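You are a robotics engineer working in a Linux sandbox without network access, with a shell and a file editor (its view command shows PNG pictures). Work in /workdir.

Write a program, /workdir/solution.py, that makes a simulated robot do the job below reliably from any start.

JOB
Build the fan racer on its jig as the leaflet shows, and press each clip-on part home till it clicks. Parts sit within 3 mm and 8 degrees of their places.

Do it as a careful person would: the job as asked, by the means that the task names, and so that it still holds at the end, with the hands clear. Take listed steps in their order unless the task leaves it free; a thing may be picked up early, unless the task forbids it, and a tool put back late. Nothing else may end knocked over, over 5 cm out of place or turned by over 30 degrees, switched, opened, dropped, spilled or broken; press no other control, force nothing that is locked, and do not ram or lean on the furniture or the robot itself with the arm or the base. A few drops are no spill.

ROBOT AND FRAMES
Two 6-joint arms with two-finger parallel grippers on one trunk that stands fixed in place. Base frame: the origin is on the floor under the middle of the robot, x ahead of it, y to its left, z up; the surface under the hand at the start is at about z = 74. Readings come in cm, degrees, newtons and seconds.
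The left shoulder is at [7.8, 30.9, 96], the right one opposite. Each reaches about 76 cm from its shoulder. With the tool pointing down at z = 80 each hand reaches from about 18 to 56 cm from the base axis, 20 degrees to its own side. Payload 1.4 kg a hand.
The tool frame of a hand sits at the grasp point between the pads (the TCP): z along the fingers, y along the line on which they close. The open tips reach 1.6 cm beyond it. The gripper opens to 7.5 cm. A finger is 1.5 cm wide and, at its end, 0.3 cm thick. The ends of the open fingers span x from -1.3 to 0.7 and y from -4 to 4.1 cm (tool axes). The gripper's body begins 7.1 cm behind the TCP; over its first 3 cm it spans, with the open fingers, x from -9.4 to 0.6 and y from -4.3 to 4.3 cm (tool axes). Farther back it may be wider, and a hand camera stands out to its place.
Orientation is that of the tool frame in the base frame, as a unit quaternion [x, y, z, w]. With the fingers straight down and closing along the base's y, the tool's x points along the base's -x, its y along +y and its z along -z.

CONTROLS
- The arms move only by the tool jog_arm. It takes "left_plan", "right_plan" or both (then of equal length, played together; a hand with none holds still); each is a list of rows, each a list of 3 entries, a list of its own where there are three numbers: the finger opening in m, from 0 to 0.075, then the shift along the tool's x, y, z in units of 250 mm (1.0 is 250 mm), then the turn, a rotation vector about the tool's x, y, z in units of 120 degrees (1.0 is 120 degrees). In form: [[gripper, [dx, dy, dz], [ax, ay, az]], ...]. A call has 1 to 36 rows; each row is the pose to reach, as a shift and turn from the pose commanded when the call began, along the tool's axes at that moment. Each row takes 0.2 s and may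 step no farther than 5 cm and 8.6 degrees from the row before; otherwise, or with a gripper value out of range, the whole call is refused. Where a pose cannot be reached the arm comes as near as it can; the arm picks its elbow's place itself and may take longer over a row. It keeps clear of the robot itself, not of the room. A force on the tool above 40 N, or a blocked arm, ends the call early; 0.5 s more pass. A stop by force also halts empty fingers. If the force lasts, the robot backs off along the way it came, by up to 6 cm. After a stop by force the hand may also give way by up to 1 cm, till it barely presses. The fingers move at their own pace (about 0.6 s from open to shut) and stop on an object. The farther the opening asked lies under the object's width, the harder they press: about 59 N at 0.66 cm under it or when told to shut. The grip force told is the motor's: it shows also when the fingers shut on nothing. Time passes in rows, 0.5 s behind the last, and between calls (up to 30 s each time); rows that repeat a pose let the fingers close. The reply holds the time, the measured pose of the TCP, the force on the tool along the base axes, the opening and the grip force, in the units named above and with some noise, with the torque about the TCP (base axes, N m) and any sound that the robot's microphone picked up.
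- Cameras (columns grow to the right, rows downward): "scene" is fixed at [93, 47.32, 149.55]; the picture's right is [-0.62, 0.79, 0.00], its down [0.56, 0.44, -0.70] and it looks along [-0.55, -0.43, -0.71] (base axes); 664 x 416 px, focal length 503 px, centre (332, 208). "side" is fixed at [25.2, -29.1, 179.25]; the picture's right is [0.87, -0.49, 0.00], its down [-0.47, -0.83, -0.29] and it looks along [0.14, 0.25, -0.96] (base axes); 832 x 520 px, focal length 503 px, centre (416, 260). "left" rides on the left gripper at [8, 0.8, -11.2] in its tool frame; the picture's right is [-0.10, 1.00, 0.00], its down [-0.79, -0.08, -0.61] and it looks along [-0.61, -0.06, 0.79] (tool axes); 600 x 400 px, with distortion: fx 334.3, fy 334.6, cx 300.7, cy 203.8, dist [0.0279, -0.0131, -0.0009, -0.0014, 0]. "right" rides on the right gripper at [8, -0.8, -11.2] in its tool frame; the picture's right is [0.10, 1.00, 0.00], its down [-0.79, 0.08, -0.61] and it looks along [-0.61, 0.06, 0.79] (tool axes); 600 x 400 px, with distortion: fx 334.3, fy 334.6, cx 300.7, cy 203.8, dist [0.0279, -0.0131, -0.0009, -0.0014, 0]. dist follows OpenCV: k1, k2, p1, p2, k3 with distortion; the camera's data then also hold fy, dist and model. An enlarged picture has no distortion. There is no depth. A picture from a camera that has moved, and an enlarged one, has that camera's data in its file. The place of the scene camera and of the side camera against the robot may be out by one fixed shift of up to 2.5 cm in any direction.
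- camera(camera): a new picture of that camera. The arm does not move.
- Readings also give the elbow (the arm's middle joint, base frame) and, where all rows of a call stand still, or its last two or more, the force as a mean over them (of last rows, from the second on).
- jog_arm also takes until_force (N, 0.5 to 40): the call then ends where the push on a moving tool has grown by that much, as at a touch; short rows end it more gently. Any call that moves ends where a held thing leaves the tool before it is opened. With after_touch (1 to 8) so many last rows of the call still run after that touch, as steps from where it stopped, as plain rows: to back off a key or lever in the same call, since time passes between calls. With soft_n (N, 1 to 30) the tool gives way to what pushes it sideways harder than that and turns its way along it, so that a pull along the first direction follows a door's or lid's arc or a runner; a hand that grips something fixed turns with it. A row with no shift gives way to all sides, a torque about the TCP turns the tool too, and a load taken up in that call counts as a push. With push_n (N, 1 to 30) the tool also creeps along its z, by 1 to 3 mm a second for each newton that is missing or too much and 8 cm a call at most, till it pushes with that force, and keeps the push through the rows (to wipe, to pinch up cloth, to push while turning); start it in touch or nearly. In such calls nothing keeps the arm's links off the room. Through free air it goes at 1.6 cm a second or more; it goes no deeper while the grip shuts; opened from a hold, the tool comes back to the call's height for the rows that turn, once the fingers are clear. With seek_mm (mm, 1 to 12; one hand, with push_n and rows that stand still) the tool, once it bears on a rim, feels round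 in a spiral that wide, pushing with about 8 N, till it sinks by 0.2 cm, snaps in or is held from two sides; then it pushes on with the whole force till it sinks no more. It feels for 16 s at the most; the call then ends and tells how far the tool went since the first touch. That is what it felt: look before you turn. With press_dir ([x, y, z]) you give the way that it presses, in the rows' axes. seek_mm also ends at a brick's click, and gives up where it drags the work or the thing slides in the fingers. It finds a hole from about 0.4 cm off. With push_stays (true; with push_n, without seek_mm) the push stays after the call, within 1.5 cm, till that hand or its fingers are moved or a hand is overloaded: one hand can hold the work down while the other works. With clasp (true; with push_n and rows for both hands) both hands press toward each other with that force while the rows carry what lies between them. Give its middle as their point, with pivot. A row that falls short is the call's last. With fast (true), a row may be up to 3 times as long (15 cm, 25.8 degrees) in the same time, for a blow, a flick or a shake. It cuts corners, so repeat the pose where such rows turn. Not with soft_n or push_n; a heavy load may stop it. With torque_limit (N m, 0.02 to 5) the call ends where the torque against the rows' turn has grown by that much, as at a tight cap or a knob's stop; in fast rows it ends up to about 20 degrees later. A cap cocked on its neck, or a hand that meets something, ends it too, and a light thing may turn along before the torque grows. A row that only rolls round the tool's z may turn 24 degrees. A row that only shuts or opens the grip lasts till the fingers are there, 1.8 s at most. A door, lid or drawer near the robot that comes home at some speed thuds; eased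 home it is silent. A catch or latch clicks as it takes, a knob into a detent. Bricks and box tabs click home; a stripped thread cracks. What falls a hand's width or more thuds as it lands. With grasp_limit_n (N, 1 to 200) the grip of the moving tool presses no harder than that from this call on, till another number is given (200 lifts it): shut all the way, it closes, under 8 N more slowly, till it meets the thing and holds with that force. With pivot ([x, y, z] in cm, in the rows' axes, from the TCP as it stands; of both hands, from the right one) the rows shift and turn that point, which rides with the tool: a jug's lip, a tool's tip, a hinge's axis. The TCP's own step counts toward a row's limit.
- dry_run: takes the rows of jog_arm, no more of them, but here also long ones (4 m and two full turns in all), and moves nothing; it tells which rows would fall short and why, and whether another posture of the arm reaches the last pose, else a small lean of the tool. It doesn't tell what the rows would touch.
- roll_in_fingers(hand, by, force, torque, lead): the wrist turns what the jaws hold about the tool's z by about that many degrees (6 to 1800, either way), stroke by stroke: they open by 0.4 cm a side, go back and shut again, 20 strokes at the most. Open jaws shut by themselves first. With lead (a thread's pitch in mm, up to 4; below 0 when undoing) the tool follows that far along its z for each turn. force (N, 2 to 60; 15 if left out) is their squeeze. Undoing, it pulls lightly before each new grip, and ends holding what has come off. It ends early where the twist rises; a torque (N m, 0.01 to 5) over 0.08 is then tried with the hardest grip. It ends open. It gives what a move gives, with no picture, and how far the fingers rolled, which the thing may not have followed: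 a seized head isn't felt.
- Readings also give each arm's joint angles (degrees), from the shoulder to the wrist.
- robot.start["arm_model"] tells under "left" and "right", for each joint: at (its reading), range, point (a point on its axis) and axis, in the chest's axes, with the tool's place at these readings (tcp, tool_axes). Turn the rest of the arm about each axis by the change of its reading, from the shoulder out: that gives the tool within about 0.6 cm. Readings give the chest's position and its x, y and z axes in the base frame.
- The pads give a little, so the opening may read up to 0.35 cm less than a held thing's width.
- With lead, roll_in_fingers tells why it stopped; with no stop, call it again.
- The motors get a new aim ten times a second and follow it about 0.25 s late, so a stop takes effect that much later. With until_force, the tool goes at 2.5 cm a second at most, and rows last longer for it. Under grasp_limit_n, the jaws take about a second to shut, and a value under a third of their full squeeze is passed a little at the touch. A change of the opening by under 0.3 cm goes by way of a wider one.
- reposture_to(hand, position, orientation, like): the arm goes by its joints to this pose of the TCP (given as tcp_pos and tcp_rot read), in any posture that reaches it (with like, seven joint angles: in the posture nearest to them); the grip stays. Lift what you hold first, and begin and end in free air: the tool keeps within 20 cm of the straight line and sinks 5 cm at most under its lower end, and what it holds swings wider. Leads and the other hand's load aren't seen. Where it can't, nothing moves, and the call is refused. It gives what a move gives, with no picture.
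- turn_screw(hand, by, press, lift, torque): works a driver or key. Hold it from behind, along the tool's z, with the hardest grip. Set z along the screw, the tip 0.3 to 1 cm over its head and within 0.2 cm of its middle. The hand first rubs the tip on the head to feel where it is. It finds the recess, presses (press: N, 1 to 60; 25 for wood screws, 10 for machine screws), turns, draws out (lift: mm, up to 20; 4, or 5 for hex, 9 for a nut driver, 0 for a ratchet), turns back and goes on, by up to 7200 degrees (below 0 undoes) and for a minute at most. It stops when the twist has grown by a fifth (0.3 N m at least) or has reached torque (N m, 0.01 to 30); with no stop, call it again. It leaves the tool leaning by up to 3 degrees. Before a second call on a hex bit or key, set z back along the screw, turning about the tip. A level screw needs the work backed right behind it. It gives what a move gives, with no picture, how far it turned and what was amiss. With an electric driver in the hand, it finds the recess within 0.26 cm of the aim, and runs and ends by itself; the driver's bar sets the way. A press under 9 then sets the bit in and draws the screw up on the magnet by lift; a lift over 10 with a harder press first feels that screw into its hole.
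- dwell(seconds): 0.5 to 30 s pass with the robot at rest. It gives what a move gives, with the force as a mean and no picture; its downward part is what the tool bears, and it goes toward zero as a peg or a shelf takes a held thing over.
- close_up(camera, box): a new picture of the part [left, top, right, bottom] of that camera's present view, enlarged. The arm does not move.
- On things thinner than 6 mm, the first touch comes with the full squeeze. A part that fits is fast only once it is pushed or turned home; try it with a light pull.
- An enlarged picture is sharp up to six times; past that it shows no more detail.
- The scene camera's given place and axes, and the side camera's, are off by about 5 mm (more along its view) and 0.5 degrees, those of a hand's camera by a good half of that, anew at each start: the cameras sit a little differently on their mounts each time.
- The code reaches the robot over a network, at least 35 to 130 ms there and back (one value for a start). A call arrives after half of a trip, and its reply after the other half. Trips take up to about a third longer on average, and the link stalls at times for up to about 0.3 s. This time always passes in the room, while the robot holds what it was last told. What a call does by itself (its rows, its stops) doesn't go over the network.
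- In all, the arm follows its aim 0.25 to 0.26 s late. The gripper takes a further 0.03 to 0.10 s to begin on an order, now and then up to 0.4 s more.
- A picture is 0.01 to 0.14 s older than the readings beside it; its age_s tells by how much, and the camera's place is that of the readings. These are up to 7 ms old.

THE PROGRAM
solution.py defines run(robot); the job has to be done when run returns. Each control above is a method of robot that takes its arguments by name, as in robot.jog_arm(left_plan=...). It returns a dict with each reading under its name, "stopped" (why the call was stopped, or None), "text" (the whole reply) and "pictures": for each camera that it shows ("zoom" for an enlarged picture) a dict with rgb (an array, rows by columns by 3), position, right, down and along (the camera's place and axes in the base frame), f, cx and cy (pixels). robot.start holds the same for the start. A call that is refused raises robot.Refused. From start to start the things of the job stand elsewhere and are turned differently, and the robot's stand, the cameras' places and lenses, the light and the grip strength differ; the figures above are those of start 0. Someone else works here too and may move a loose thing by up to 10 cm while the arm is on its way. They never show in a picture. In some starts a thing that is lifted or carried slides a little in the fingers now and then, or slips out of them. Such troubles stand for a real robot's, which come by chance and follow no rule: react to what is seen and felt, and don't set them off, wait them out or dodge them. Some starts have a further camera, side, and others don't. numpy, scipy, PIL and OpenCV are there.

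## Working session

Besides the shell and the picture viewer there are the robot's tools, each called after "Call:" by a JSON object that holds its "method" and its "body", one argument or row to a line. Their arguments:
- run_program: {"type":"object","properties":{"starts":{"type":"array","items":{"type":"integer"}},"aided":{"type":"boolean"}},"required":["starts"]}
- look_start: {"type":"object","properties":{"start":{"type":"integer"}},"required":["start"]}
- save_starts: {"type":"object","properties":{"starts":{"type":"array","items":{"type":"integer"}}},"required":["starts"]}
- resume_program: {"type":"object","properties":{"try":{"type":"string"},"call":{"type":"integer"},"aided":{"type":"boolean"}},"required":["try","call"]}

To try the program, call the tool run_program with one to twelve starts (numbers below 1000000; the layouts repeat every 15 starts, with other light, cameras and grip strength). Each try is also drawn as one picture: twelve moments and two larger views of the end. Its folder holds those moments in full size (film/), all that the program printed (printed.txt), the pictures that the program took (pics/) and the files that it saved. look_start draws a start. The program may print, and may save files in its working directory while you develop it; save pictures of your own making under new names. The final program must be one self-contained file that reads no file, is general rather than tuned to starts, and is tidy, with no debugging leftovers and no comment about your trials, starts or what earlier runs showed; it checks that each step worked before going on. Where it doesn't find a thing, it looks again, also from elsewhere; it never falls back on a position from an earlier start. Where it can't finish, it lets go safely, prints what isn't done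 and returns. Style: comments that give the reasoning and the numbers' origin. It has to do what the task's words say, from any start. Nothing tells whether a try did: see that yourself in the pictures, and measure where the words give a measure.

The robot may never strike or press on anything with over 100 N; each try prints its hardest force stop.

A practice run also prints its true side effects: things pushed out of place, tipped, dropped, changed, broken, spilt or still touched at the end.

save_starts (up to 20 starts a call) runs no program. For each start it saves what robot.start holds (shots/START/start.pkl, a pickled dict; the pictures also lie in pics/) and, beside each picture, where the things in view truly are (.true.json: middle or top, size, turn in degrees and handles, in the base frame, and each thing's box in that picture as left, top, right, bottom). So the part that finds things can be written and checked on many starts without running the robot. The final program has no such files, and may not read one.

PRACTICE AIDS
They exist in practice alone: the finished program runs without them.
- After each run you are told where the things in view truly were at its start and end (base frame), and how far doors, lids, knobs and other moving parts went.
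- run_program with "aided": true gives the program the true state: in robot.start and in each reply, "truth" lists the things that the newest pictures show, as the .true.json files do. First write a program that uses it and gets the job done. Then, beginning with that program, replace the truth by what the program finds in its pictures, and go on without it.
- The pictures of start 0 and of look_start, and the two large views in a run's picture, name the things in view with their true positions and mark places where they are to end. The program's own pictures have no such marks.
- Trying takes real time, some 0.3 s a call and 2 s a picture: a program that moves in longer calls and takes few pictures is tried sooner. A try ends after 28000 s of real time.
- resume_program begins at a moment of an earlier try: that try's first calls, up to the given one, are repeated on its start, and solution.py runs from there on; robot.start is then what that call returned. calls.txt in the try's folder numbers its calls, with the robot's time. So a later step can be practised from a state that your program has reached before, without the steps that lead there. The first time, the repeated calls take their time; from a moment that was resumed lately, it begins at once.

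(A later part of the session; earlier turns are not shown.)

```bash
cd /workdir && cat src/b_parts.py src/c_fit.py
```

```text
def across(axis, low, high=None, slack=0.035):
    """A pair of faces to pinch: a frame whose z is the axis across them, and their heights in it."""
    return pose(aligning(unit(axis), EZ)), low, -low if high is None else high, slack


def turns(axis, count):
    return np.array([turn(axis, 360 * k / count) for k in range(count)])


class Kind:
    """What is to be known about handling one kind of part.

    pinches: its pairs of faces; alike: the turns that leave it looking the same; lead: how far
    over its seat it first meets the car; presses: where a fingertip can press it home, if it clips on."""

    def __init__(self, pinches, alike=turns(EZ, 2), lead=0.8, presses=()):
        self.pinches, self.alike, self.lead, self.presses = pinches, alike, lead, np.array(presses, float)


AS_IT_IS = turns(EZ, 1)
KINDS = dict(
    wheels=Kind([across(EX, -WHEEL)], lead=0.75),
    keeper=Kind([across(EX, -1.395), across(EY, -1.4), across(EZ, 0, 1.49)], presses=[(0, 0, 1.49)]),
    battery=Kind([across(EX, -2.43, 2.44), across(EY, -1.32), across(EZ, 0, 1.68)], AS_IT_IS, 0.7),
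    jumper=Kind([across(EX, -0.7), across(EY, -1.3), across(EZ, 0, 1.97)], presses=[(0, 0, 1.97)]),
    strap=Kind([across(EX, -0.8), across(EY, -2.41)], presses=[(0, 0, 2.15)]),
    bumper=Kind([across(EX, -1.2), across(EY, -2.89), across(EZ, 0, 1.25)], presses=[(0, 0, 1.25)]),
    lamp=Kind([across(EX, -0.75, slack=0.05)], turns(EZ, 20), 0.75, [(0, 0, 1.78)]),
    pylon=Kind([across(EX, -2.26), across(EY, -2.1)], presses=[(0, 0, 3.0)]),
    motor=Kind([across(EX, -1.885), across(EY, -MOTOR_RADIUS)], AS_IT_IS, 1.0),
    clamp=Kind([across(EX, -0.9), across(EY, -2.1)], lead=0.95, presses=[(0, 0, 2.97)]),
    propeller=Kind([across(EX, -0.6)], turns(EZ, 3), 1.0, [(0, 0, 1.0)]),
    fin=Kind([across(EX, -1.06), across(EY, -0.1), across(EY, -0.8), across(EX, -0.9, 2.38)], AS_IT_IS, presses=[(1.3, 0, 7.25)]),
    guard=Kind([across(EX, -0.59)], AS_IT_IS, presses=[(0, 0, 8.36)]))

# The leaflet's steps in their order: each part with its seat on the chassis. The far lamp goes on before
# the near one, over which the fingers pass, and the fin before the guard, which would be in their way.
STEPS = [("wheels", shift(AXLES[0], 0, 0.6)), ("wheels", shift(AXLES[1], 0, 0.6)),
         ("keeper", shift(AXLES[0], 0, 0)), ("keeper", shift(AXLES[1], 0, 0)),
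         ("battery", shift(-4.52, 0, 0)), ("jumper", shift(-0.7, 0, 0)), ("strap", shift(-4.5, 0, 0)),
         ("bumper", shift(-12.4, 0, 0)), ("lamp", shift(-12.4, 1.9, 1.25)), ("lamp", shift(-12.4, -1.9, 1.25)),
         ("pylon", shift(5.6, 0, 0)), ("motor", shift(5.6, 0, 3.0 + MOTOR_RADIUS)), ("clamp", shift(5.6, 0, 3.05)),
         ("propeller", shift(8.1, 0, 3.0 + MOTOR_RADIUS) @ turn(EY, 90)),
         ("fin", shift(12.03, 0, 0)), ("guard", shift(10, 0, 0))]

# ---------------------------------------------------------------------------------------------
# Measuring: the edges of the models are fitted to the edges in the pictures.
# ---------------------------------------------------------------------------------------------
class Node:
    """An unknown pose, with what is believed about it before any picture is looked at."""

    def __init__(self, T, cm=None, degrees=None, spread=None):
        self.T, self.prior = T.copy(), T.copy()
        self.free = cm is not None or spread is not None
        if cm is not None:
            spread = np.diag(np.r_[rad(np.ones(3) * degrees), np.ones(3) * cm] ** 2)
        self.spread = spread if self.free else np.zeros((6, 6))
        self.firmness = np.linalg.inv(spread) if self.free else None


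class Thing:
    """A model at a pose. Only things with a weight have their edges measured; all of them hide others."""

    def __init__(self, pieces, node, weight=1.0, lines=None):
        self.pieces, self.weight, self.lines = pieces, weight, lines
        self.node = node if isinstance(node, Node) else Node(node)


def camera_pose(picture):
    u, _, v = np.linalg.svd(np.array([picture["right"], picture["down"], picture["along"]], float).T)
    return pose(u @ v, picture["position"])


def tones(rgb):
    """Two hues and the brightness as logarithms, so that light and colour cast only add to them."""
    r, g, b = np.moveaxis(np.log(np.asarray(rgb, np.float32) + 8), -1, 0)
    return np.stack([r - g, b - g, (r + g + b) / 3], -1)


class View:
    """A picture without distortion, the node of its camera, and the fingers that stand in its way."""

    def __init__(self, picture, eye, tint=(0, 0), hand=None):
        rgb = np.ascontiguousarray(picture["rgb"][..., :3])
        self.f, self.centre = float(picture["f"]), np.array([picture["cx"], picture["cy"]], float)
        if picture.get("dist") is not None:
            K = np.array([[self.f, 0, self.centre[0] - 0.5], [0, self.f, self.centre[1] - 0.5], [0, 0, 1]])
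            raw = K.copy()
            raw[1, 1] = picture.get("fy", self.f)
            rgb = cv2.undistort(rgb, raw, np.array(picture["dist"], float), None, K)
        self.rgb = cv2.GaussianBlur(rgb.astype(np.float32), (0, 0), 0.7)
        self.size = np.array(rgb.shape[1::-1])
        self.eye, self.tint, self.hand = eye, np.r_[tint, 0], hand

    def pixels(self, points):
        inside = apply(inv(self.eye.T), points)
        return inside[..., :2] / np.maximum(inside[..., 2:], 1e-3) * self.f + self.centre

    def rays(self, pixels):
        flat = (np.asarray(pixels, float) - self.centre) / self.f
        return unit(np.concatenate([flat, np.ones(flat.shape[:-1] + (1,))], -1)) @ self.eye.T[:3, :3].T

    def on_level(self, pixels, z):
        rays, origin = self.rays(pixels), self.eye.T[:3, 3]
        return origin + rays * (z - origin[2]) / np.minimum(rays[..., 2:], -1e-3)

    def holds(self, pixels, margin=0):
        return ((pixels > margin) & (pixels < self.size - margin)).all(-1)

    def colours(self, pixels):
        where = np.asarray(pixels - 0.5, np.float32).reshape(len(pixels), -1, 2)
        found = cv2.remap(self.rgb, where, None, cv2.INTER_LINEAR, borderMode=cv2.BORDER_REPLICATE)
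        return found.reshape(pixels.shape[:-1] + (3,))

    def solids(self, things):
        found = [(t.pieces, t.node.T) for t in things]
        return found + [(self.hand[0], self.eye.T @ self.hand[1])] if self.hand else found


def model_edges(thing, origin):
    """The outlines and creases of a thing as seen from origin: their ends, the way out of the
    solid, whether each is an outline, whether it is smooth, its rounding and how far it is trusted."""
    T, found = thing.node.T, []
    o = (origin - T[:3, 3]) @ T[:3, :3]
    for piece in thing.pieces:
        if not piece.trust:
            continue
        a, b = piece.normals[piece.sides[:, 0]], piece.normals[piece.sides[:, 1]]
        to = o - piece.ends[:, 0]
        front_a, front_b = (a * to).sum(1) > 0, (b * to).sum(1) > 0
        outline = front_a != front_b
        crease = front_a & front_b & ((a * b).sum(1) < 0.8) & (not piece.smooth)     # it bends by over 37 degrees
        keep = outline | crease
        ends, outline, mean = piece.ends[keep], outline[keep], unit(a + b)[keep]
        across = unit(np.cross(ends[:, 1] - ends[:, 0], to[keep]))
        across *= np.where((across * mean).sum(1) < 0, -1, 1)[:, None]
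        ends = ends + piece.rounding * np.where(outline[:, None], across, mean)[:, None]
        found.append(np.c_[ends.reshape(-1, 6), across, outline,
                           np.full((len(ends), 3), (piece.smooth, piece.rounding, piece.trust))])
    found = np.vstack(found) if found else np.zeros((0, 13))
    ends, out = apply(T, found[:, :6].reshape(-1, 2, 3)), found[:, 6:9] @ T[:3, :3].T
    return ends, out, *(found[:, 9:11].T > 0), *found[:, 11:].T


def spaced(view, ends, spacing):
    """Points about spacing pixels apart on those parts of some segments that lie in the view, and
    the segment of each."""
    inside = apply(inv(view.eye.T), ends)
    low, high = np.zeros(len(ends)), np.ones(len(ends))
    (left, top), (right, bottom) = (4 - view.centre) / view.f, (view.size - 4 - view.centre) / view.f
    for wall in ((1, 0, -left), (-1, 0, right), (0, 1, -top), (0, -1, bottom)):
        a, b = (inside @ wall).T
        cut = a / np.where(np.abs(a - b) < 1e-9, 1e-9, a - b)
        low, high = np.where(a < 0, np.maximum(low, cut), low), np.where(b < 0, np.minimum(high, cut), high)
        high[(a < 0) & (b < 0)] = -1
    cuts = np.c_[low, np.maximum(low, high)]
    tips = inside[:, :1] + cuts[..., None] * (inside[:, 1:] - inside[:, :1])
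    depth = np.maximum(tips[..., 2], 1e-3)
    length = norm(np.diff(tips[..., :2] / depth[..., None], axis=1)[:, 0], axis=1) * view.f
    golden = np.arange(len(ends)) * 0.618 % 1      # short segments take turns at getting a point
    counts = np.where(high > low, np.minimum(length / spacing + golden, 40), 0).astype(int)
    which = np.repeat(np.arange(len(ends)), counts)
    s = (np.arange(len(which)) - np.repeat(np.cumsum(counts) - counts, counts) + 0.5) / counts[which]
    s = s * depth[which, 0] / (s * depth[which, 0] + (1 - s) * depth[which, 1])     # evenly in the picture
    s = cuts[which, 0] + s * (cuts[which, 1] - cuts[which, 0])
    return ends[which, 0] + s[:, None] * (ends[which, 1] - ends[which, 0]), which


class Marks:
    """Points on the visible edges (or printed lines) of one thing in one view, and where they are found."""

    def __init__(self, view, things, thing, spacing, printed=False):
        self.view, self.thing, self.printed = view, thing, printed
        origin, T = view.eye.T[:3, 3], thing.node.T
        if printed:
            ends = apply(T, thing.lines)
            out, outline = np.cross(ends[:, 1] - ends[:, 0], EZ), np.zeros(len(ends), bool)
            smooth, rounding, trust = outline, np.zeros(len(ends)), np.ones(len(ends))
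        else:
            ends, out, outline, smooth, rounding, trust = model_edges(thing, origin)
        points, which = spaced(view, ends, spacing)
        self.count = len(points)
        if not self.count:
            return
        far = norm(points - origin, axis=1)
        pixels = view.pixels(points)
        along = unit(view.pixels(points + 0.01 * unit(ends[which, 1] - ends[which, 0])) - pixels)
        across = along[:, ::-1] * (1, -1)
        across *= np.where(((view.pixels(points + 0.01 * unit(out[which])) - pixels) * across).sum(1) < 0, -1, 1)[:, None]
        # A ray to each side tells whether the edge is in sight and which colours meet there.
        side = (1.5 + 0.5 * rounding[which] * view.f / far)[:, None] * across
        side = side * 4 if printed else side
        solids, me = view.solids(things), things.index(thing)
        hits = cast(origin, view.rays(np.vstack([pixels - side, pixels + side])), solids)
        reach, who, paint, normal = (h.reshape(2, self.count, *h.shape[1:]) for h in hits)
        slack = 0.25 + 8 * norm(side, axis=1) * far / view.f
        keep = (who[0] == me) & (np.abs(reach[0] - far) < slack) & (reach[1] > far - slack)
        keep &= (who[1] == me) | (outline[which] & (reach[1] > far - 0.3))
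        keep &= (paint[1] != HIDDEN) & (paint[0] != HIDDEN)
        if printed:
            keep &= (paint == MAT).all(0)
        else:
            keep &= (paint[0] != paint[1]) | (((normal[0] * normal[1]).sum(1) < 0.85) & ~smooth[which])
        self.count = int(keep.sum())
        self.points, self.across = apply(inv(T), points[keep]), across[keep]
        self.paint, self.lit = paint[:, keep], normal[:, keep, 2]
        self.scale = view.f / far[keep]
        # The points of one edge err together, so a long edge counts for less than their number.
        crowd = np.bincount(which[keep], minlength=1)[which[keep]] * spacing / self.scale
        self.trust = trust[which[keep]] * thing.weight * spacing / self.scale / np.sqrt(0.3 * np.maximum(crowd, 0.3))
        self.trust = np.minimum(self.trust, thing.weight) * np.where(self.paint[0] == self.paint[1], 0.4, 1)

    def search(self, reach):
        """Finds the likeliest edge within reach pixels across each point."""
        view = self.view
        self.pixels = view.pixels(apply(self.thing.node.T, self.points))
        steps = np.arange(-reach - 4, reach + 5)
        grid = self.pixels[:, None] + steps[:, None] * self.across[:, None]
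        along = (self.across[:, ::-1] * (1, -1))[:, None]
        rgb = sum(view.colours(grid + k * along) for k in (-2, 0, 2)) / 3
        tone = tones(rgb) - view.tint
        at = lambda a, k: a[:, 3 + k:len(steps) - 3 + k]
        if self.printed:
            light = tone[..., 2]
            strength = at(light, 0) - (at(light, -3) + at(light, 3)) / 2
            ridge = at(light, 0) - np.maximum(at(light, -3), at(light, 3))
            hue = ((at(tone, 3) + at(tone, -3))[..., :2] / 2 - TONES[MAT, :2]) / 0.2
            score = np.clip(ridge / 0.06, 0, 1) * np.exp(-0.5 * (hue ** 2).sum(-1))
        else:
            inner, outer = (at(tone, -2) + at(tone, -3)) / 2, (at(tone, 2) + at(tone, 3)) / 2
            strength = norm(at(rgb, 1) - at(rgb, -1), axis=-1) / (at(rgb, 0).mean(-1) + 25) ** 0.5
            want, play = TONES[self.paint][:, :, None], PLAY[self.paint][:, :, None]
            same = (self.paint[0] == self.paint[1])[:, None, None]
            step = want[0] - want[1] + 0.4 * (self.lit[0] - self.lit[1])[:, None, None] * EZ
            bleed = 0.2 * norm(step[..., :2], axis=-1, keepdims=True)     # a bright paint tints its neighbour
            miss = ((inner - outer - step) / (np.hypot(*play) * np.where(same, (1, 1, 0.7), 1) + bleed)) ** 2
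            for seen, k in ((inner, 0), (outer, 1)):
                miss[..., :2] += 0.5 * ((seen - want[k])[..., :2] / (np.hypot(play[k][..., :2], 0.06) + bleed)) ** 2
            score = strength ** 2 / (strength ** 2 + 0.6) / (1 + miss.sum(-1) / 6) ** 3
        before, here, after = strength[:, :-2], strength[:, 1:-1], strength[:, 2:]
        score = score[:, 1:-1] * ((here >= before) & (here > after)) * view.holds(grid[:, 4:-4], 3)
        best = (score / (1 + (steps[4:-4] / reach) ** 2)).argmax(1)
        before, here, after, self.score = (a[np.arange(self.count), best] for a in (before, here, after, score))
        self.offset = steps[4:-4][best] + 0.5 * (after - before) / np.maximum(2 * here - before - after, 1e-6)
        self.score = np.minimum(self.score / 0.5, 1)

    def errors(self):
        """How far the found edges lie from the model's (pixels), and how that changes as a point moves."""
        view, points = self.view, apply(self.thing.node.T, self.points)
        inside = apply(inv(view.eye.T), points)
        error = self.offset - ((view.pixels(points) - self.pixels) * self.across).sum(1)
        slope = np.c_[self.across, -(self.across * inside[:, :2]).sum(1) / inside[:, 2]] * view.f / inside[:, 2:]
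        return error, slope @ view.eye.T[:3, :3].T, points

    def noise(self):
        """An edge is found to about half a pixel, and the models are right to about 0.15 mm."""
        return np.hypot(0.45, 0.015 * self.scale)


class Tie:
    """The belief that one node (a held part) keeps the pose relative in the frame of another (a camera)."""

    def __init__(self, carrier, rider, relative, spread):
        self.carrier, self.rider, self.relative, self.firmness = carrier, rider, relative, np.linalg.inv(spread)

    def terms(self):
        R, arm = self.carrier.T[:3, :3], self.rider.T[:3, 3] - self.carrier.T[:3, 3]
        by_rider = np.kron(np.eye(2), R.T)
        by_carrier = -by_rider @ np.block([[np.eye(3), np.zeros((3, 3))], [-skew(arm), np.eye(3)]])
        return gap(inv(self.carrier.T) @ self.rider.T, self.relative), by_carrier, by_rider


class Fit:
    """Fits all free nodes of some views and things at once, searching ever closer (reaches, in cm at
    the thing) to where the last round left the edges."""

    def __init__(self, views, things, reaches=(0.5, 0.25, 0.12, 0.06), tie=None, spacing=7):
        nodes = [v.eye for v in views] + [t.node for t in things] + ([tie.carrier, tie.rider] if tie else [])
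        self.nodes = [n for n in dict.fromkeys(nodes) if n.free]
        self.tie = tie
        for reach in reaches:
            self.marks = []
            for view, thing in product(views, things):
                if thing.weight and (view.eye.free or thing.node.free or not self.nodes):
                    sparse = spacing if thing.node.free else 2 * spacing
                    self.marks.append(Marks(view, things, thing, sparse))
                    if thing.lines is not None and reach < 1.6:     # farther off, one line passes for the next
                        self.marks.append(Marks(view, things, thing, sparse, printed=True))
            self.marks = [m for m in self.marks if m.count]
            for m in self.marks:
                m.reach = int(np.clip(reach * np.median(m.scale), 3, 60))
                m.search(m.reach)
            for narrowing in (1, 0.5, 0.25, 0.15):
                self.improve(narrowing)

    def span(self, node):
        k = 6 * self.nodes.index(node)
        return slice(k, k + 6)

    def improve(self, narrowing):
        """One Gauss-Newton step, in which edges that are far off count for little."""
        n = 6 * len(self.nodes)
        H, g = np.zeros((n, n)), np.zeros(n)
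        for node in self.nodes:
            H[self.span(node), self.span(node)] += node.firmness
            g[self.span(node)] += node.firmness @ gap(node.prior, node.T)
        for m in self.marks:
            error, slope, points = m.errors()
            noise = m.noise()
            m.agreed = m.score / (1 + (error / np.maximum(2.5 * noise, narrowing * m.reach)) ** 2) ** 2
            J = np.zeros((m.count, n))
            for node, sign in ((m.thing.node, 1), (m.view.eye, -1)):
                if node.free:
                    J[:, self.span(node)] += sign * np.c_[np.cross(points - node.T[:3, 3], slope), slope]
            weighted = J.T * (m.agreed * m.trust / noise ** 2)
            H, g = H + weighted @ J, g + weighted @ error
        if self.tie:
            error, J = self.tie_terms()
            H, g = H + J.T @ self.tie.firmness @ J, g - J.T @ self.tie.firmness @ error
        self.spread = np.linalg.inv(H)
        step = self.spread @ g
        for node in self.nodes:
            node.T = nudged(node.T, step[self.span(node)])
            node.spread = self.spread[self.span(node), self.span(node)]

    def tie_terms(self):
        error, by_carrier, by_rider = self.tie.terms()
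        J = np.zeros((6, 6 * len(self.nodes)))
        for node, by in ((self.tie.carrier, by_carrier), (self.tie.rider, by_rider)):
            if node.free:
                J[:, self.span(node)] = by
        return error, J

    def support(self, thing=None, view=None, printed=False):
        """The share of the expected edges that was found in its place, and how many were expected."""
        chosen = [m for m in self.marks
                  if thing in (None, m.thing) and view in (None, m.view) and m.printed == printed]
        total = sum(m.trust.sum() for m in chosen)
        return sum((m.agreed * m.trust).sum() for m in chosen) / max(total, 1e-6), sum(m.count for m in chosen)


def mat_tint(rgb, tint=(0, 0)):
    """The colour cast of a picture: how far its commonest green lies from the mat's usual one."""
    hues = tones(rgb[::4, ::4, :3]).reshape(-1, 3)[:, :2] - TONES[MAT, :2]
    found = np.array(tint, float)
    for width in (0.15, 0.1, 0.07, 0.05, 0.05):
        weight = np.exp(-0.5 * ((hues - found) ** 2).sum(1) / width ** 2) * (hues[:, 0] < 0.24)
        found = weight @ hues / max(weight.sum(), 1e-6)
    return found if weight.mean() > 0.02 else np.array(tint, float)


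def paint_odds(rgb, tint):
    """For each pixel, how likely each paint is."""
    tone = tones(rgb) - tint
    miss = (((tone[..., None, :] - TONES) / PLAY) ** 2).sum(-1)
    like = (1 + miss / 8) ** -5.5 / PLAY.prod(1)
    like[..., [HIDDEN, CHROME, PRINT]] = 0
    return like / like.sum(-1, keepdims=True)


def align_roughly(view, things, rng):
    """Moves a camera, within what is believed of it, to where the colours of its picture agree best with
    the things. The edge fit takes over from there."""
    eye, cell = view.eye, view.size[0] / 100
    columns, rows = np.meshgrid(*(np.arange(cell / 2, n, cell) for n in view.size))
    rays = view.rays(np.c_[columns.ravel(), rows.ravel()])
    reach, who, paint, _ = cast(eye.T[:3, 3], rays, view.solids(things))
    painted = paint.reshape(rows.shape).astype(np.float32)
    hidden = cv2.dilate((painted == HIDDEN).astype(np.uint8), np.ones((3, 3))) > 0
    kernel = np.ones((9, 9))
    border = (cv2.dilate(painted, kernel) != cv2.erode(painted, kernel)) & ~hidden & (painted >= 0)
    chosen = rng.permutation(np.flatnonzero(border))[:1500]
    if len(chosen) < 50:
        return
    points, paint = eye.T[:3, 3] + rays[chosen] * reach[chosen, None], paint[chosen]
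    weight = np.bincount(paint)[paint] ** -0.4      # small patches tell more than their size
    odds = paint_odds(cv2.resize(view.rgb, None, fx=2 / cell, fy=2 / cell, interpolation=cv2.INTER_AREA), view.tint)
    for alike in ([WOOD, BOARD, LABEL, BRASS], [WHITE, LABEL, STEEL], [BLACK, STEEL], [ORANGE, COPPER]):
        odds[..., alike] = np.maximum(odds[..., alike], 0.7 * odds[..., alike].sum(-1, keepdims=True))
    odds[..., [CHROME, PRINT]] = odds[..., [MAT, BLUE]]
    blind = cv2.resize(hidden.astype(np.uint8), odds.shape[1::-1], interpolation=cv2.INTER_NEAREST) > 0
    odds[blind] = 0.4
    mean, spread, firmness = np.zeros(6), 2 * eye.spread, np.linalg.inv(eye.spread)
    for blur in (3, 2.5, 2, 1.5, 1, 1):
        soft = cv2.copyMakeBorder(cv2.GaussianBlur(odds.astype(np.float32), (0, 0), blur), 1, 1, 1, 1, cv2.BORDER_CONSTANT)
        soft[[0, -1]] = soft[:, [0, -1]] = 0.4
        twists = rng.multivariate_normal(mean, spread, 400)
        turns = Rotation.from_rotvec(twists[:, :3]).as_matrix() @ eye.T[:3, :3]
        inside = (points - eye.T[:3, 3] - twists[:, None, 3:]) @ turns
        at = (inside[..., :2] / np.maximum(inside[..., 2:], 1e-3) * view.f + view.centre) * 2 / cell + 1
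        at = np.clip(at, 0, np.array(soft.shape[1::-1]) - 1).astype(int)
        score = soft[at[..., 1], at[..., 0], paint] @ weight / weight.sum()
        best = twists[np.argsort(0.001 * (twists @ firmness * twists).sum(1) - score)[:30]]
        mean, spread = best.mean(0), 1.3 * np.cov(best.T) + 0.003 * eye.spread
    eye.T = nudged(eye.T, mean)
```

```bash
cd /workdir && cat src/d_arm.py src/e_plan.py
```

```text
# ---------------------------------------------------------------------------------------------
# The arms. Their joints here are: azimuth, shoulder, elbow, wrist pitch, wrist side and roll (degrees).
# ---------------------------------------------------------------------------------------------
# The links' sizes follow from the robot's arm model. The limits keep some degrees from the joints' ends,
# and the elbow away from the stretched arm.
SIDES = dict(left=1, right=-1)
UPPER_ARM, FOREARM, CRANK, WRIST_LINK = 26.4, 25.224, 13.762, 7.4
WRIST_TO_TCP = np.array([4.4, 0, 16.63])
LOWEST, HIGHEST = np.array([-95, -40, 30, -85, -80, -114]), np.array([95, 110, 165, 85, 80, 114])
# Friction: a joint comes to rest this far behind its aim when it has turned down, or up (measured in free air).
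LAG = np.array([[-0.22, -1.08, -0.55, -0.45, -0.41, -0.35], [0.25, 0.78, 0.68, 0.45, 0.41, 0.35]])
WIDEST = 7.5


def shoulder_of(side):
    return np.array([6.0, 30.0 * SIDES[side], 96.0])


def forward(side, joints):
    """The tool's pose at some joint angles, and how it turns and shifts per degree of each."""
    azimuth, shoulder, elbow, pitch, lean, roll = np.moveaxis(rad(joints), -1, 0)[..., None]
    out, across = np.cos(azimuth) * EX + np.sin(azimuth) * EY, np.cos(azimuth) * EY - np.sin(azimuth) * EX
    toward = lambda angle: np.sin(angle) * out + np.cos(angle) * EZ
    link = toward(shoulder + elbow + pitch)
    steps = [0 * out + shoulder_of(side), 2 * out, UPPER_ARM * toward(shoulder),
             FOREARM * toward(shoulder + elbow - rad(CRANK)), WRIST_LINK * link, 0 * out]
    hinges = np.cumsum(np.stack(steps, -2), -2)
    z, level = np.cos(lean) * link + np.sin(lean) * across, np.cross(across, link)
    x = np.cos(roll) * level + np.sin(roll) * np.cross(z, level)
    T = np.zeros(x.shape[:-1] + (4, 4)) + np.eye(4)
    T[..., :3, :3] = np.stack([x, np.cross(z, x), z], -1)
    T[..., :3, 3] = hinges[..., 5, :] + T[..., :3, :3] @ WRIST_TO_TCP
    axes = np.stack([0 * out + EZ, across, across, across, -level, z], -2)
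    rates = np.concatenate([axes, np.cross(axes, T[..., None, :3, 3] - hinges)], -1)
    return T, rad(np.swapaxes(rates, -1, -2))


def inverse(side, T):
    """The joint angles for some tool poses; out of reach, the elbow comes out stretched."""
    x, z = T[..., :3, 0], T[..., :3, 2]
    wrist = T[..., :3, 3] - T[..., :3, :3] @ WRIST_TO_TCP - shoulder_of(side)
    out = unit(wrist * (1, 1, 0))
    across = np.cross(EZ, out)
    dot = lambda a, b: (a * b).sum(-1)
    link = unit(z - dot(z, across)[..., None] * across)
    far, high = dot(wrist - WRIST_LINK * link, out) - 2, (wrist - WRIST_LINK * link)[..., 2]
    bend = np.arccos(np.clip((far ** 2 + high ** 2 - UPPER_ARM ** 2 - FOREARM ** 2) / (2 * UPPER_ARM * FOREARM), -1, 1))
    shoulder = np.arctan2(far, high) - np.arctan2(FOREARM * np.sin(bend), UPPER_ARM + FOREARM * np.cos(bend))
    elbow, level = bend + rad(CRANK), np.cross(across, link)
    pitch = np.arctan2(dot(link, out), link[..., 2]) % (2 * np.pi) - shoulder - elbow
    return deg(np.stack([np.arctan2(out[..., 1], out[..., 0]), shoulder, elbow, pitch, np.arcsin(np.clip(dot(z, across), -1, 1)),
                         np.arctan2(dot(x, np.cross(z, level)), dot(x, level))], -1))


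def leeway(joints):
    """How many degrees the joint that is nearest to its limit has left."""
    return np.minimum(joints - LOWEST, HIGHEST - joints).min(-1)


class Flex:
    """How an arm's true pose differs from its readings, learnt by a Kalman filter from its camera.

    Each joint is off by a constant, by its sag, by a gain, by the play in its gears and by a remainder
    that is forgotten as the arm moves on. The robot's place and the tool's mount are a little off too."""

    def __init__(self, side):
        self.side = side
        self.values = np.zeros(42)
        self.values[18:24] = (-0.15, 0, 0, 0, -0.1, -0.1)
        self.rest = np.array([0.1, 0.12, 0.15, 0.2, 0.2, 0.25])
        self.spread = np.diag(np.r_[[2] * 6, 0.01, [0.8] * 4, 0.01, [0.2] * 6, [0.06] * 6, self.rest,
                                    0.003, 0.003, 0.01, 1.5, 1.5, 0.7, [0.005] * 3, [0.3] * 3] ** 2)

    def features(self, joints, slack):
        levers = deg(forward(self.side, joints)[1][..., 5, :]) / (1, 50, 30, 15, 15, 15)
        terms = (1, levers, rad(joints - (0, 30, 90, 45, 0, 0)), slack, 1)
        return np.stack(np.broadcast_arrays(*terms), -2)

    def bend(self, joints, slack=0):
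        return (self.features(joints, slack) * self.values[:30].reshape(5, 6)).sum(-2)

    @property
    def play(self):
        return self.values[18:24]

    def mounts(self):
        return nudged(np.eye(4), self.values[30:36]), nudged(np.eye(4), self.values[36:])

    def tool(self, angles):
        """The tool's true pose at some true joint angles."""
        stand, mount = self.mounts()
        return stand @ forward(self.side, angles)[0] @ mount

    def angles(self, T):
        stand, mount = self.mounts()
        return inverse(self.side, inv(stand) @ T @ inv(mount))

    def slopes(self, joints, slack, point):
        """How a frame that rides on the tool at this point turns and shifts with each of the values."""
        T, rates = forward(self.side, joints + self.bend(joints, slack))
        carried = lambda arm: np.block([[np.eye(3), np.zeros((3, 3))], [-skew(arm), np.eye(3)]])
        arm = T[:3, :3] @ point
        by_joints = np.hstack([rates * row for row in self.features(joints, slack)])
        return carried(arm) @ np.c_[by_joints, carried(T[:3, 3]), np.kron(np.eye(2), T[:3, :3])]

    def forget(self, travel):
        """The remainder is new after some 25 degrees of travel."""
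        kept = np.ones(42)
        kept[24:30] = np.exp(-travel / 25)
        self.values *= kept
        self.spread *= np.outer(kept, kept)
        self.spread[24:30, 24:30] += np.diag(self.rest ** 2 * (1 - kept[24:30] ** 2))

    def unsettle(self, degrees):
        self.spread[24:30, 24:30] += np.diag((self.rest / self.rest[0] * degrees) ** 2)

    def learn(self, slopes, node):
        """Takes in what a fit has made of a node whose prior came from these slopes."""
        expected = slopes @ self.spread @ slopes.T
        gain = self.spread @ slopes.T @ np.linalg.inv(expected)
        self.values += gain @ gap(node.T, node.prior)
        self.spread -= gain @ (expected - node.spread) @ gain.T


class Arm:
    """One arm, steered by its true joint angles: the readings plus what Flex adds to them."""

    def __init__(self, robot, side):
        self.robot, self.side, self.flex = robot, side, Flex(side)
        self.opening, self.slack, self.aim = WIDEST, np.zeros(6), None
        self.joints = inverse(side, self.pose_in(robot.start))
        self.note(robot.start)
        self.eye_read = inv(self.pose_in(robot.start)) @ camera_pose(robot.start["pictures"][side])
        self.eye = self.eye_read.copy()

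    def pose_in(self, reply):
        return pose(Rotation.from_quat(reply[f"{self.side}_tcp_rot"]).as_matrix(), reply[f"{self.side}_tcp_pos"])

    def note_pose(self, T):
        joints = inverse(self.side, T)
        self.slack = np.clip(self.slack + (joints - self.joints) / 0.15, -1, 1)     # the play is about 0.15 degrees each way
        self.flex.forget(norm(joints - self.joints))
        self.joints = joints

    def note(self, reply):
        self.note_pose(self.pose_in(reply))
        self.width, self.force = reply[f"{self.side}_width"], np.array(reply[f"{self.side}_wrist_force"])
        self.reply = reply
        return reply

    @property
    def angles(self):
        return self.joints + self.flex.bend(self.joints, self.slack)

    @property
    def tool(self):
        return self.flex.tool(self.angles)

    def readings_for(self, angles):
        return angles - self.flex.bend(angles - self.flex.bend(angles))

    def regain_aim(self):
        """Rows count from the last aim, which a stop leaves unknown; a move to a given pose sets it anew."""
        self.aim = forward(self.side, self.joints)[0]
        self.note(self.robot.reposture_to(hand=self.side, position=self.aim[:3, 3].tolist(),
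                                          orientation=Rotation.from_matrix(self.aim[:3, :3]).as_quat().tolist()))

    def send(self, aims, **options):
        """Plays some aims (poses as the arm reads them), cut into rows that are short enough."""
        rows, last = [], self.aim
        for aim in aims:
            step = gap(aim, last)
            count = int(max(norm(step[3:]) / 4.8, deg(norm(step[:3])) / 8.3)) + 1
            rows += [nudged(last, step * k / count) for k in range(1, count)] + [aim]
            last = aim
        for first in range(0, len(rows), 36):
            chunk = rows[first:first + 36]
            plan = [[self.opening / 100, (D[:3, 3] / 25).tolist(), (deg(logr(D)) / 120).tolist()] for D in inv(self.aim) @ chunk]
            self.aim = chunk[-1]
            self.note(self.robot.jog_arm(**{f"{self.side}_plan": plan}, **options))
            if self.reply["stopped"]:
                self.aim = None
                break
        return self.reply

    def aims_for(self, way):
        """The aims that take the joints along a way of true angles. A joint that is to move is aimed ahead
        by its friction and play; one that is to stay is aimed at the middle of its dead band."""
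        aims, angles, slack = [], self.angles, self.slack
        for goal in way:
            heading = np.sign(goal - angles) * (np.abs(goal - angles) > 0.012)
            angles, slack = np.where(heading, goal, angles), np.where(heading, heading, slack)
            joints = angles - self.flex.bend(self.readings_for(angles), slack)
            aims.append(joints + LAG.mean(0) + heading * (LAG[1] - LAG[0]) / 2)
        return list(forward(self.side, np.array(aims))[0])

    def follow(self, way, rest=0, **options):
        if self.aim is None:
            self.regain_aim()
        aims = self.aims_for(way)
        return self.send(aims + aims[-1:] * rest, **options)

    def line_to(self, goal, step):
        """The true angles along the straight line to a pose, in steps that shrink toward its end."""
        start = self.tool
        twist = gap(goal, start)
        length, left = max(norm(twist[3:]), deg(norm(twist[:3])) / 3, 1e-6), [0.0]
        while left[0] + 1.5 * min(step, 0.25 + 0.7 * left[0]) < length:
            left.insert(0, left[0] + min(step, 0.25 + 0.7 * left[0]))
        return list(self.flex.angles(np.array([nudged(start, twist * (1 - d / length)) for d in left])))

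    def move(self, goal, step=2.5, **options):
        return self.follow(self.line_to(goal, step), **options)

    def settle(self, goal, back, within, point=(0, 0, TIP), tries=6):
        """Comes to a pose from the direction back, till a point on the tool is within so many cm of its
        place across that direction. The joints stick and slip, so each arrival differs by about a
        millimetre; coming anew leaves them all leaning the way on."""
        lead = np.zeros(3)
        for attempt in range(tries + 1):
            miss = apply(goal, point) - apply(self.tool, point)
            along = miss @ back
            off = norm(miss - along * back)
            if attempt == tries or (off < within * (1 + 0.12 * attempt) and abs(along) < 0.15):
                return off
            lead += miss * (0.4 if attempt else 0)
            self.follow(self.flex.angles(np.array([moved(goal, lead + back * d) for d in (0.5, 0.5, 0.25, 0)])))

    def grip(self, opening, **options):
        """Sets the fingers and waits for them."""
        self.opening = float(np.clip(opening, 0, WIDEST))
        if self.aim is None:
            self.regain_aim()
        return self.send([self.aim], **options)

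# ---------------------------------------------------------------------------------------------
# Planning: where there is room for the gripper, and how a part gets from where it lies to its seat.
# ---------------------------------------------------------------------------------------------
def finger_points():
    """Points on the fingers' edges and outer faces at an opening of 0, and whether each lies on an outer face."""
    points = []
    for depth in (0, 0.25, 0.5, 0.8, 1.1, 1.4, 1.8, 2.2, 2.7, 3.2, 3.8, 4.4, 5.1, 5.8, 6.6):
        back, inner, outer = (np.interp(depth, TIP - FINGER[:, 0], FINGER[:, k]) for k in (1, 2, 3))
        points += [(x, inner, TIP - depth, 0) for x in np.linspace(back, 0.6, 2 if depth else 4)]
        points += [(x, outer, TIP - depth, 1) for x in np.linspace(back, 0.6, 3 if depth else 4)]
    points = np.vstack([np.array(points) * (1, s, 1, 1) for s in BOTH])
    return points[:, :3], points[:, 3]


def bulk_points():
    """Points on the gripper's body, the wrist behind it, and the camera with its rod."""
    body = [(x, y, z) for x, y, z in product(np.linspace(-9.4, 0.7, 7), np.linspace(-4.8, 4.8, 7), (-6.9, -9, -11))
            if z > -7 or x in (-9.4, 0.7) or abs(y) > 4.7]
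    wrist = [(4.5 * np.cos(a) - WRIST_TO_TCP[0], 4.5 * np.sin(a), z) for a in np.arange(10) * np.pi / 5 for z in (-14, -17, -21)]
    camera = [(8.3 + x, y, z - 11.5) for x, z in ((1.5, 0), (0, 1.5), (-1.5, 0), (0, -1.5)) for y in (-1.8, 0, 1.8)]
    return np.array(body + wrist + camera + [(x, 0, -11) for x in (2, 3.5, 5)])


FINGER_POINTS, OUTER = finger_points()
BULK_POINTS = bulk_points()


class Space:
    """The height of all things over the table, kept once for each of some margins around them."""
    CELL, XS, YS = 0.1, np.arange(5, 90, 0.1), np.arange(-66, 66, 0.1)
    MARGINS = np.array([0, 0.1, 0.2, 0.3, 0.5, 0.9, 2.0])
    BEAM = (13.5, 90)       # the robot's own beam: the x of its front and the z of its top

    def __init__(self, solids, mat, leaflet):
        top = np.full((len(self.XS), len(self.YS)), TABLE_Z, np.float32)
        for pieces, T in solids:
            top = np.maximum(top, skyline(pieces, T, self.XS, self.YS))
        # The leaflet leans back by 1 in 2 from its foot. It stands somewhere along the mat, so all of that length is kept free.
        beside = np.abs(self.YS - mat[1, 3] - 4) < 36
        top[:, beside] = np.maximum(top[:, beside], TABLE_Z + 2 * (self.XS[:, None] - leaflet))
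        top[self.XS < self.BEAM[0]] = self.BEAM[1]
        self.top, layers = top, [top]
        for last, margin in zip(self.MARGINS, self.MARGINS[1:]):
            size = 2 * round((margin - last) / self.CELL) + 1
            layers.append(cv2.dilate(layers[-1], cv2.getStructuringElement(cv2.MORPH_ELLIPSE, (size, size))) + np.float32(0.6 * (margin - last)))
        self.layers = np.array(layers).reshape(len(layers), -1)

    def cells(self, points):
        rows, columns = (np.clip((points[..., k] - line[0]) / self.CELL + 0.5, 0, len(line) - 1).astype(np.int32)
                         for k, line in enumerate((self.XS, self.YS)))
        return rows * len(self.YS) + columns

    def clearance(self, points, layer):
        """How high the lowest of each set of points is over that layer."""
        return (points[..., 2] - self.layers[layer][self.cells(points)]).min(-1)

    def level(self, points, layers):
        """How many of these layers each set of points is above."""
        cells, left, count = self.cells(points), np.arange(len(points)), np.zeros(len(points), int)
        for layer in layers:
            left = left[(points[left, :, 2] > self.layers[layer][cells[left]]).all(-1)]
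            count[left] += 1
        return count


def gripper_points(tools, widths, spare):
    """The points of the fingers, from where they hold to spare outside that, and of the bulk, at some tool poses."""
    tools = tools.astype(np.float32)
    fingers = np.tile(FINGER_POINTS.astype(np.float32), (len(tools), 1, 1))
    fingers[..., 1] += np.sign(FINGER_POINTS[:, 1]) * (np.reshape(widths, (-1, 1)) / 2 + spare * OUTER)
    return [p @ tools[:, :3, :3].swapaxes(1, 2) + tools[:, None, :3, 3] for p in (fingers, BULK_POINTS.astype(np.float32))]


def stance_costs(arm, space, tools, widths, spare, away):
    """What speaks against each of some tool poses (inf where it can't be taken), and the margin that
    the fingers have there. The tool must also be able to stand off by away (in the world's axes)."""
    costs, room = np.full(len(tools), np.inf), np.zeros(len(tools))
    chosen = np.flatnonzero(tools[:, 2, 2] < 0)
    off = tools[chosen].copy()
    off[:, :3, 3] += np.broadcast_to(away, (len(tools), 3))[chosen]
    joints, joints_off = arm.flex.angles(tools[chosen]), arm.flex.angles(off)
    joints, joints_off = (j - arm.flex.values[:6] for j in (joints, joints_off))
    left = np.minimum(leeway(joints), leeway(joints_off) + 2)
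    wrist = tools[chosen, :3, 3] - tools[chosen, :3, :3] @ WRIST_TO_TCP - shoulder_of(arm.side)
    fine = (left > 2) & (norm(wrist[:, :2], axis=1) > 18)
    chosen, left = chosen[fine], left[fine]
    # A leaning tool gives its camera a grazing view, and the pose may yet have to be corrected by some degrees.
    costs[chosen] = 1.5 * np.exp(-(left - 2) / 5) + 3 * (1 + tools[chosen, 2, 2]) + 4 * np.maximum(-tools[chosen, 2, 0] - 0.5, 0)
    for some in np.array_split(chosen, len(chosen) // 2000 + 1):
        fingers, bulk = gripper_points(tools[some], widths[some], spare)
        level = space.level(fingers, range(5))
        costs[some] += np.array([np.inf, 7, 3.5, 1.5, 0.5, 0])[level] + np.array([np.inf, 4, 1, 0])[space.level(bulk, (4, 5, 6))]
        room[some] = space.MARGINS[level - 1]
    return costs, room


def pinch_grasps(pieces, frame, low, high, slack=0.035):
    """All grasps on the two faces of a part that lie at the heights low and high in some frame: for each
    the tool's pose in the part's frame, the middle of the pads' touch, the width, its weakness and its family."""
    cell, corners = 0.1, apply(frame, corners_of(pieces))
    us, vs = (np.arange(c.min() - 2.45, c.max() + 2.5, cell) for c in corners.T[:2])
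    top, bottom = skyline(pieces, frame, us, vs), -skyline(pieces, np.diag([1, 1, -1, 1]) @ frame, us, vs)
    faces = ((np.abs(top - high) < slack) & (np.abs(bottom - low) < slack)).astype(np.float32)
    blocked = ((top > high + 0.07) | (bottom < low - 0.07)).astype(np.float32)
    grid = np.stack(np.meshgrid(us, vs, indexing="ij"), -1)
    offsets = np.stack(np.mgrid[-70:71, -70:71], -1) * cell
    total = lambda image, mask: cv2.filter2D(image, -1, mask.astype(np.float32), borderType=cv2.BORDER_CONSTANT)
    found = []
    for angle, flip in product(rad(np.arange(0, 360, 6)), BOTH):
        z = np.array([np.cos(angle), np.sin(angle), 0])
        R = np.array([np.cross(flip * EZ, z), flip * EZ, z]).T
        x, depth = offsets @ R[:2, 0], -offsets @ z[:2]
        outline = lambda grown: (depth > -grown) & (x < 0.6 + grown) & (x > -0.58 - 0.9 * depth - 1.3 * grown)
        pad = (outline(-0.15) & (x > -0.9) & (depth < 2.6))[42:-42, 42:-42]
        count = total(faces, pad)
        good = (count > 3.5) & (total(blocked, outline(0.15)) + total(faces, outline(0) & (depth > 3.2)) < 0.5)
        for step in range(2, 9):
            rows, columns = (step * k for k in np.nonzero(good[::step, ::step]))
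            if len(rows) <= 70:
                break
        count = count[rows, columns]
        u, v, squares = (total(faces * np.float32(g), pad)[rows, columns] / count for g in (grid[..., 0], grid[..., 1], (grid ** 2).sum(-1)))
        # A wide patch of touch keeps the part from turning between the pads, and a large one forgives a miss.
        weakness = 0.6 / np.sqrt(np.maximum(squares - u * u - v * v, 0.004)) + 0.4 / (cell * np.sqrt(count))
        for tip, middle, weak in zip(grid[rows, columns], zip(u, v), weakness):
            tool = pose(R, np.r_[tip, (low + high) / 2] - TIP * z)
            if ((corners - tool[:3, 3]) @ z).min() > -6:        # nothing reaches the gripper's body
                found.append((inv(frame) @ tool, apply(inv(frame), (*middle, (low + high) / 2)), high - low, weak, angle + 7 * flip + 20 * high))
    return found


class Grasps:
    """The grasps of one kind of part, as arrays."""

    def __init__(self, kind):
        found = [grasp for pinch in KINDS[kind].pinches for grasp in pinch_grasps(SHAPES[kind], *pinch)]
        self.tool, self.touch, self.width, self.weakness, family = (np.array(column) for column in zip(*found))
        self.family = np.unique(family, return_inverse=True)[1]

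    def best(self, costs, count):
        """The cheapest few grasps of each family, i.e. of each way to come at a pair of faces."""
        order = np.lexsort((costs, self.family))
        rank = np.arange(len(order)) - np.searchsorted(self.family[order], self.family[order])
        return order[(rank < count) & np.isfinite(costs[order])]


grasps_of = lru_cache(Grasps)


class Route:
    """The ways of one part to its seat. Where no grasp suits both the place where it lies and the seat,
    it is set down on the mat in between, turned or righted, and taken anew by either hand."""
    DETOUR = 4.0

    def __init__(self, arms, space, mat, part, seat):
        self.arms, self.space, self.mat, self.part, self.seat = arms, space, mat, part, seat
        self.kind, self.grasps = KINDS[part.kind], grasps_of(part.kind)
        g = self.grasps
        self.taking = {arm: self.stances(arm, part.node.T[None], g.tool, g.width, True)[0][0] + g.weakness for arm in arms}
        self.seating = {arm: self.seat_costs(arm, g.tool, g.width, g.touch) + g.weakness for arm in arms}
        self.few = np.unique(np.concatenate([g.best(g.weakness, 1)] + [g.best(c, 2) for c in (*self.taking.values(), *self.seating.values())]))

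    def stances(self, arm, poses, tools, widths, taking):
        """For each pose of the part and each grasp: the cost, the part's best look-alike pose and the fingers' margin."""
        alike = poses[:, None] @ self.kind.alike
        world = (alike[:, :, None] @ tools).reshape(-1, 4, 4)
        shape = (*alike.shape[:2], len(tools))
        costs, room = (a.reshape(shape) for a in stance_costs(arm, self.space, world, np.broadcast_to(widths, shape).ravel(),
                                                              0.3 if taking else 0.15, -4 * world[:, :3, 2] if taking else 3 * EZ))
        best = costs.argmin(1)[:, None]
        return np.take_along_axis(costs, best, 1)[:, 0], best[:, 0], np.take_along_axis(room, best, 1)[:, 0]

    def seat_costs(self, arm, tools, widths, touches):
        """A part that is held off its middle tends to tip as it is pressed."""
        levers = norm(touches[:, :2], axis=1) * (0.6 if len(self.kind.presses) else 0.2)
        return self.stances(arm, self.seat[None], tools, widths, False)[0][0] + levers

    def spots(self):
        """Some well spread places on the mat with room around them, as near as may be to both arms."""
        space, size = self.space, norm(corners_of(self.part.pieces)[:, :2], axis=1).max()
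        free = cv2.distanceTransform((np.abs(space.top - MAT_Z) < 0.1).astype(np.uint8), cv2.DIST_L2, 5).ravel() * space.CELL
        places = apply(self.mat, [(x, y, 0) for x in np.arange(-12, 13) for y in np.arange(-33, 34)])
        room = free[space.cells(places)] - size
        merit = np.where(room > 0.8, np.minimum(room, 3.5) - 0.1 * np.abs(places[:, 0] - 40) - 0.05 * np.abs(places[:, 1]), -np.inf)
        found = []
        while len(found) < 6 and np.isfinite(merit.max()):
            found.append(places[merit.argmax()])
            merit[norm(places - found[-1], axis=1) < 7] = -np.inf
        return found

    @cached_property
    def rests(self):
        """Poses to let the part go in, what is risked by that, and the cost of going on from there."""
        poses, risks, corners = [], [], corners_of(self.part.pieces)
        leans = [np.eye(4)]
        if self.part.node.T[2, 2] < 0.7:      # it may be let go leaning a little, and then falls upright
            leans += [turn(axis, 13 * s) for axis in (EX, EY) for s in BOTH]
        yaws = turns(EZ, 12)[:max(12 // len(self.kind.alike), 1)]
        for spot, yaw, lean in product(self.spots(), yaws, leans):
            poses.append([shift(*spot) @ yaw @ shift(0, 0, -apply(L, corners)[:, 2].min()) @ L for L in (lean, np.eye(4))])
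            risks.append(self.DETOUR + 2 * (lean is not leans[0]))
        (let_go, lying), g = np.reshape(poses, (-1, 2, 4, 4)).swapaxes(0, 1), self.grasps
        few = (g.tool[self.few], g.width[self.few])
        taking = {arm: self.stances(arm, lying[::len(leans)], *few, True)[0].repeat(len(leans), 0) + g.weakness[self.few] for arm in self.arms}
        putting = {arm: self.stances(arm, let_go, *few, False)[0] for arm in self.arms}
        onward = {arm: self.seating[arm][self.few] for arm in self.arms}
        for _ in range(2):
            values = np.min([(taking[arm] + onward[arm]).min(1) for arm in self.arms], 0) + risks
            onward = {arm: np.minimum(onward[arm], (putting[arm] + values[:, None]).min(0, initial=np.inf)) for arm in self.arms}
        return let_go, values, onward

    def start(self, arms=None):
        """The best way to take the part up: the arm, the grasp's number and the cost of the whole way."""
        totals = {arm: self.taking[arm] + self.seating[arm] for arm in arms or self.arms}
        least = min(self.taking[arm].min() for arm in totals) + min(c.min() for c in self.seating.values())
        if not min(c.min() for c in totals.values()) < least + self.DETOUR + 2:
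            for arm, total in totals.items():
                total[self.few] = np.minimum(total[self.few], self.taking[arm][self.few] + self.rests[2][arm])
        arm = min(totals, key=lambda a: totals[a].min())
        return arm, totals[arm].argmin(), totals[arm].min()

    def goal(self, arm, tool, width, touch, weakness):
        """Where to bring the part when it is held so: its pose there, whether that is the seat, and the fingers' margin."""
        direct = self.seat_costs(arm, tool[None], width, touch[None])[0] + weakness
        poses, seated = self.seat[None], True
        if not direct < min(c.min() for c in self.seating.values()) + self.DETOUR + 3:
            let_go, values, _ = self.rests
            costs = self.stances(arm, let_go, tool[None], width, False)[0][:, 0] + np.minimum(values, 100)
            if costs.min(initial=np.inf) + 1 < direct:
                poses, seated = let_go[[costs.argmin()]], False
        cost, alike, room = (a.item() for a in self.stances(arm, poses, tool[None], width, False))
        return (poses[0] @ self.kind.alike[alike], seated, room) if np.isfinite(cost) else None
```

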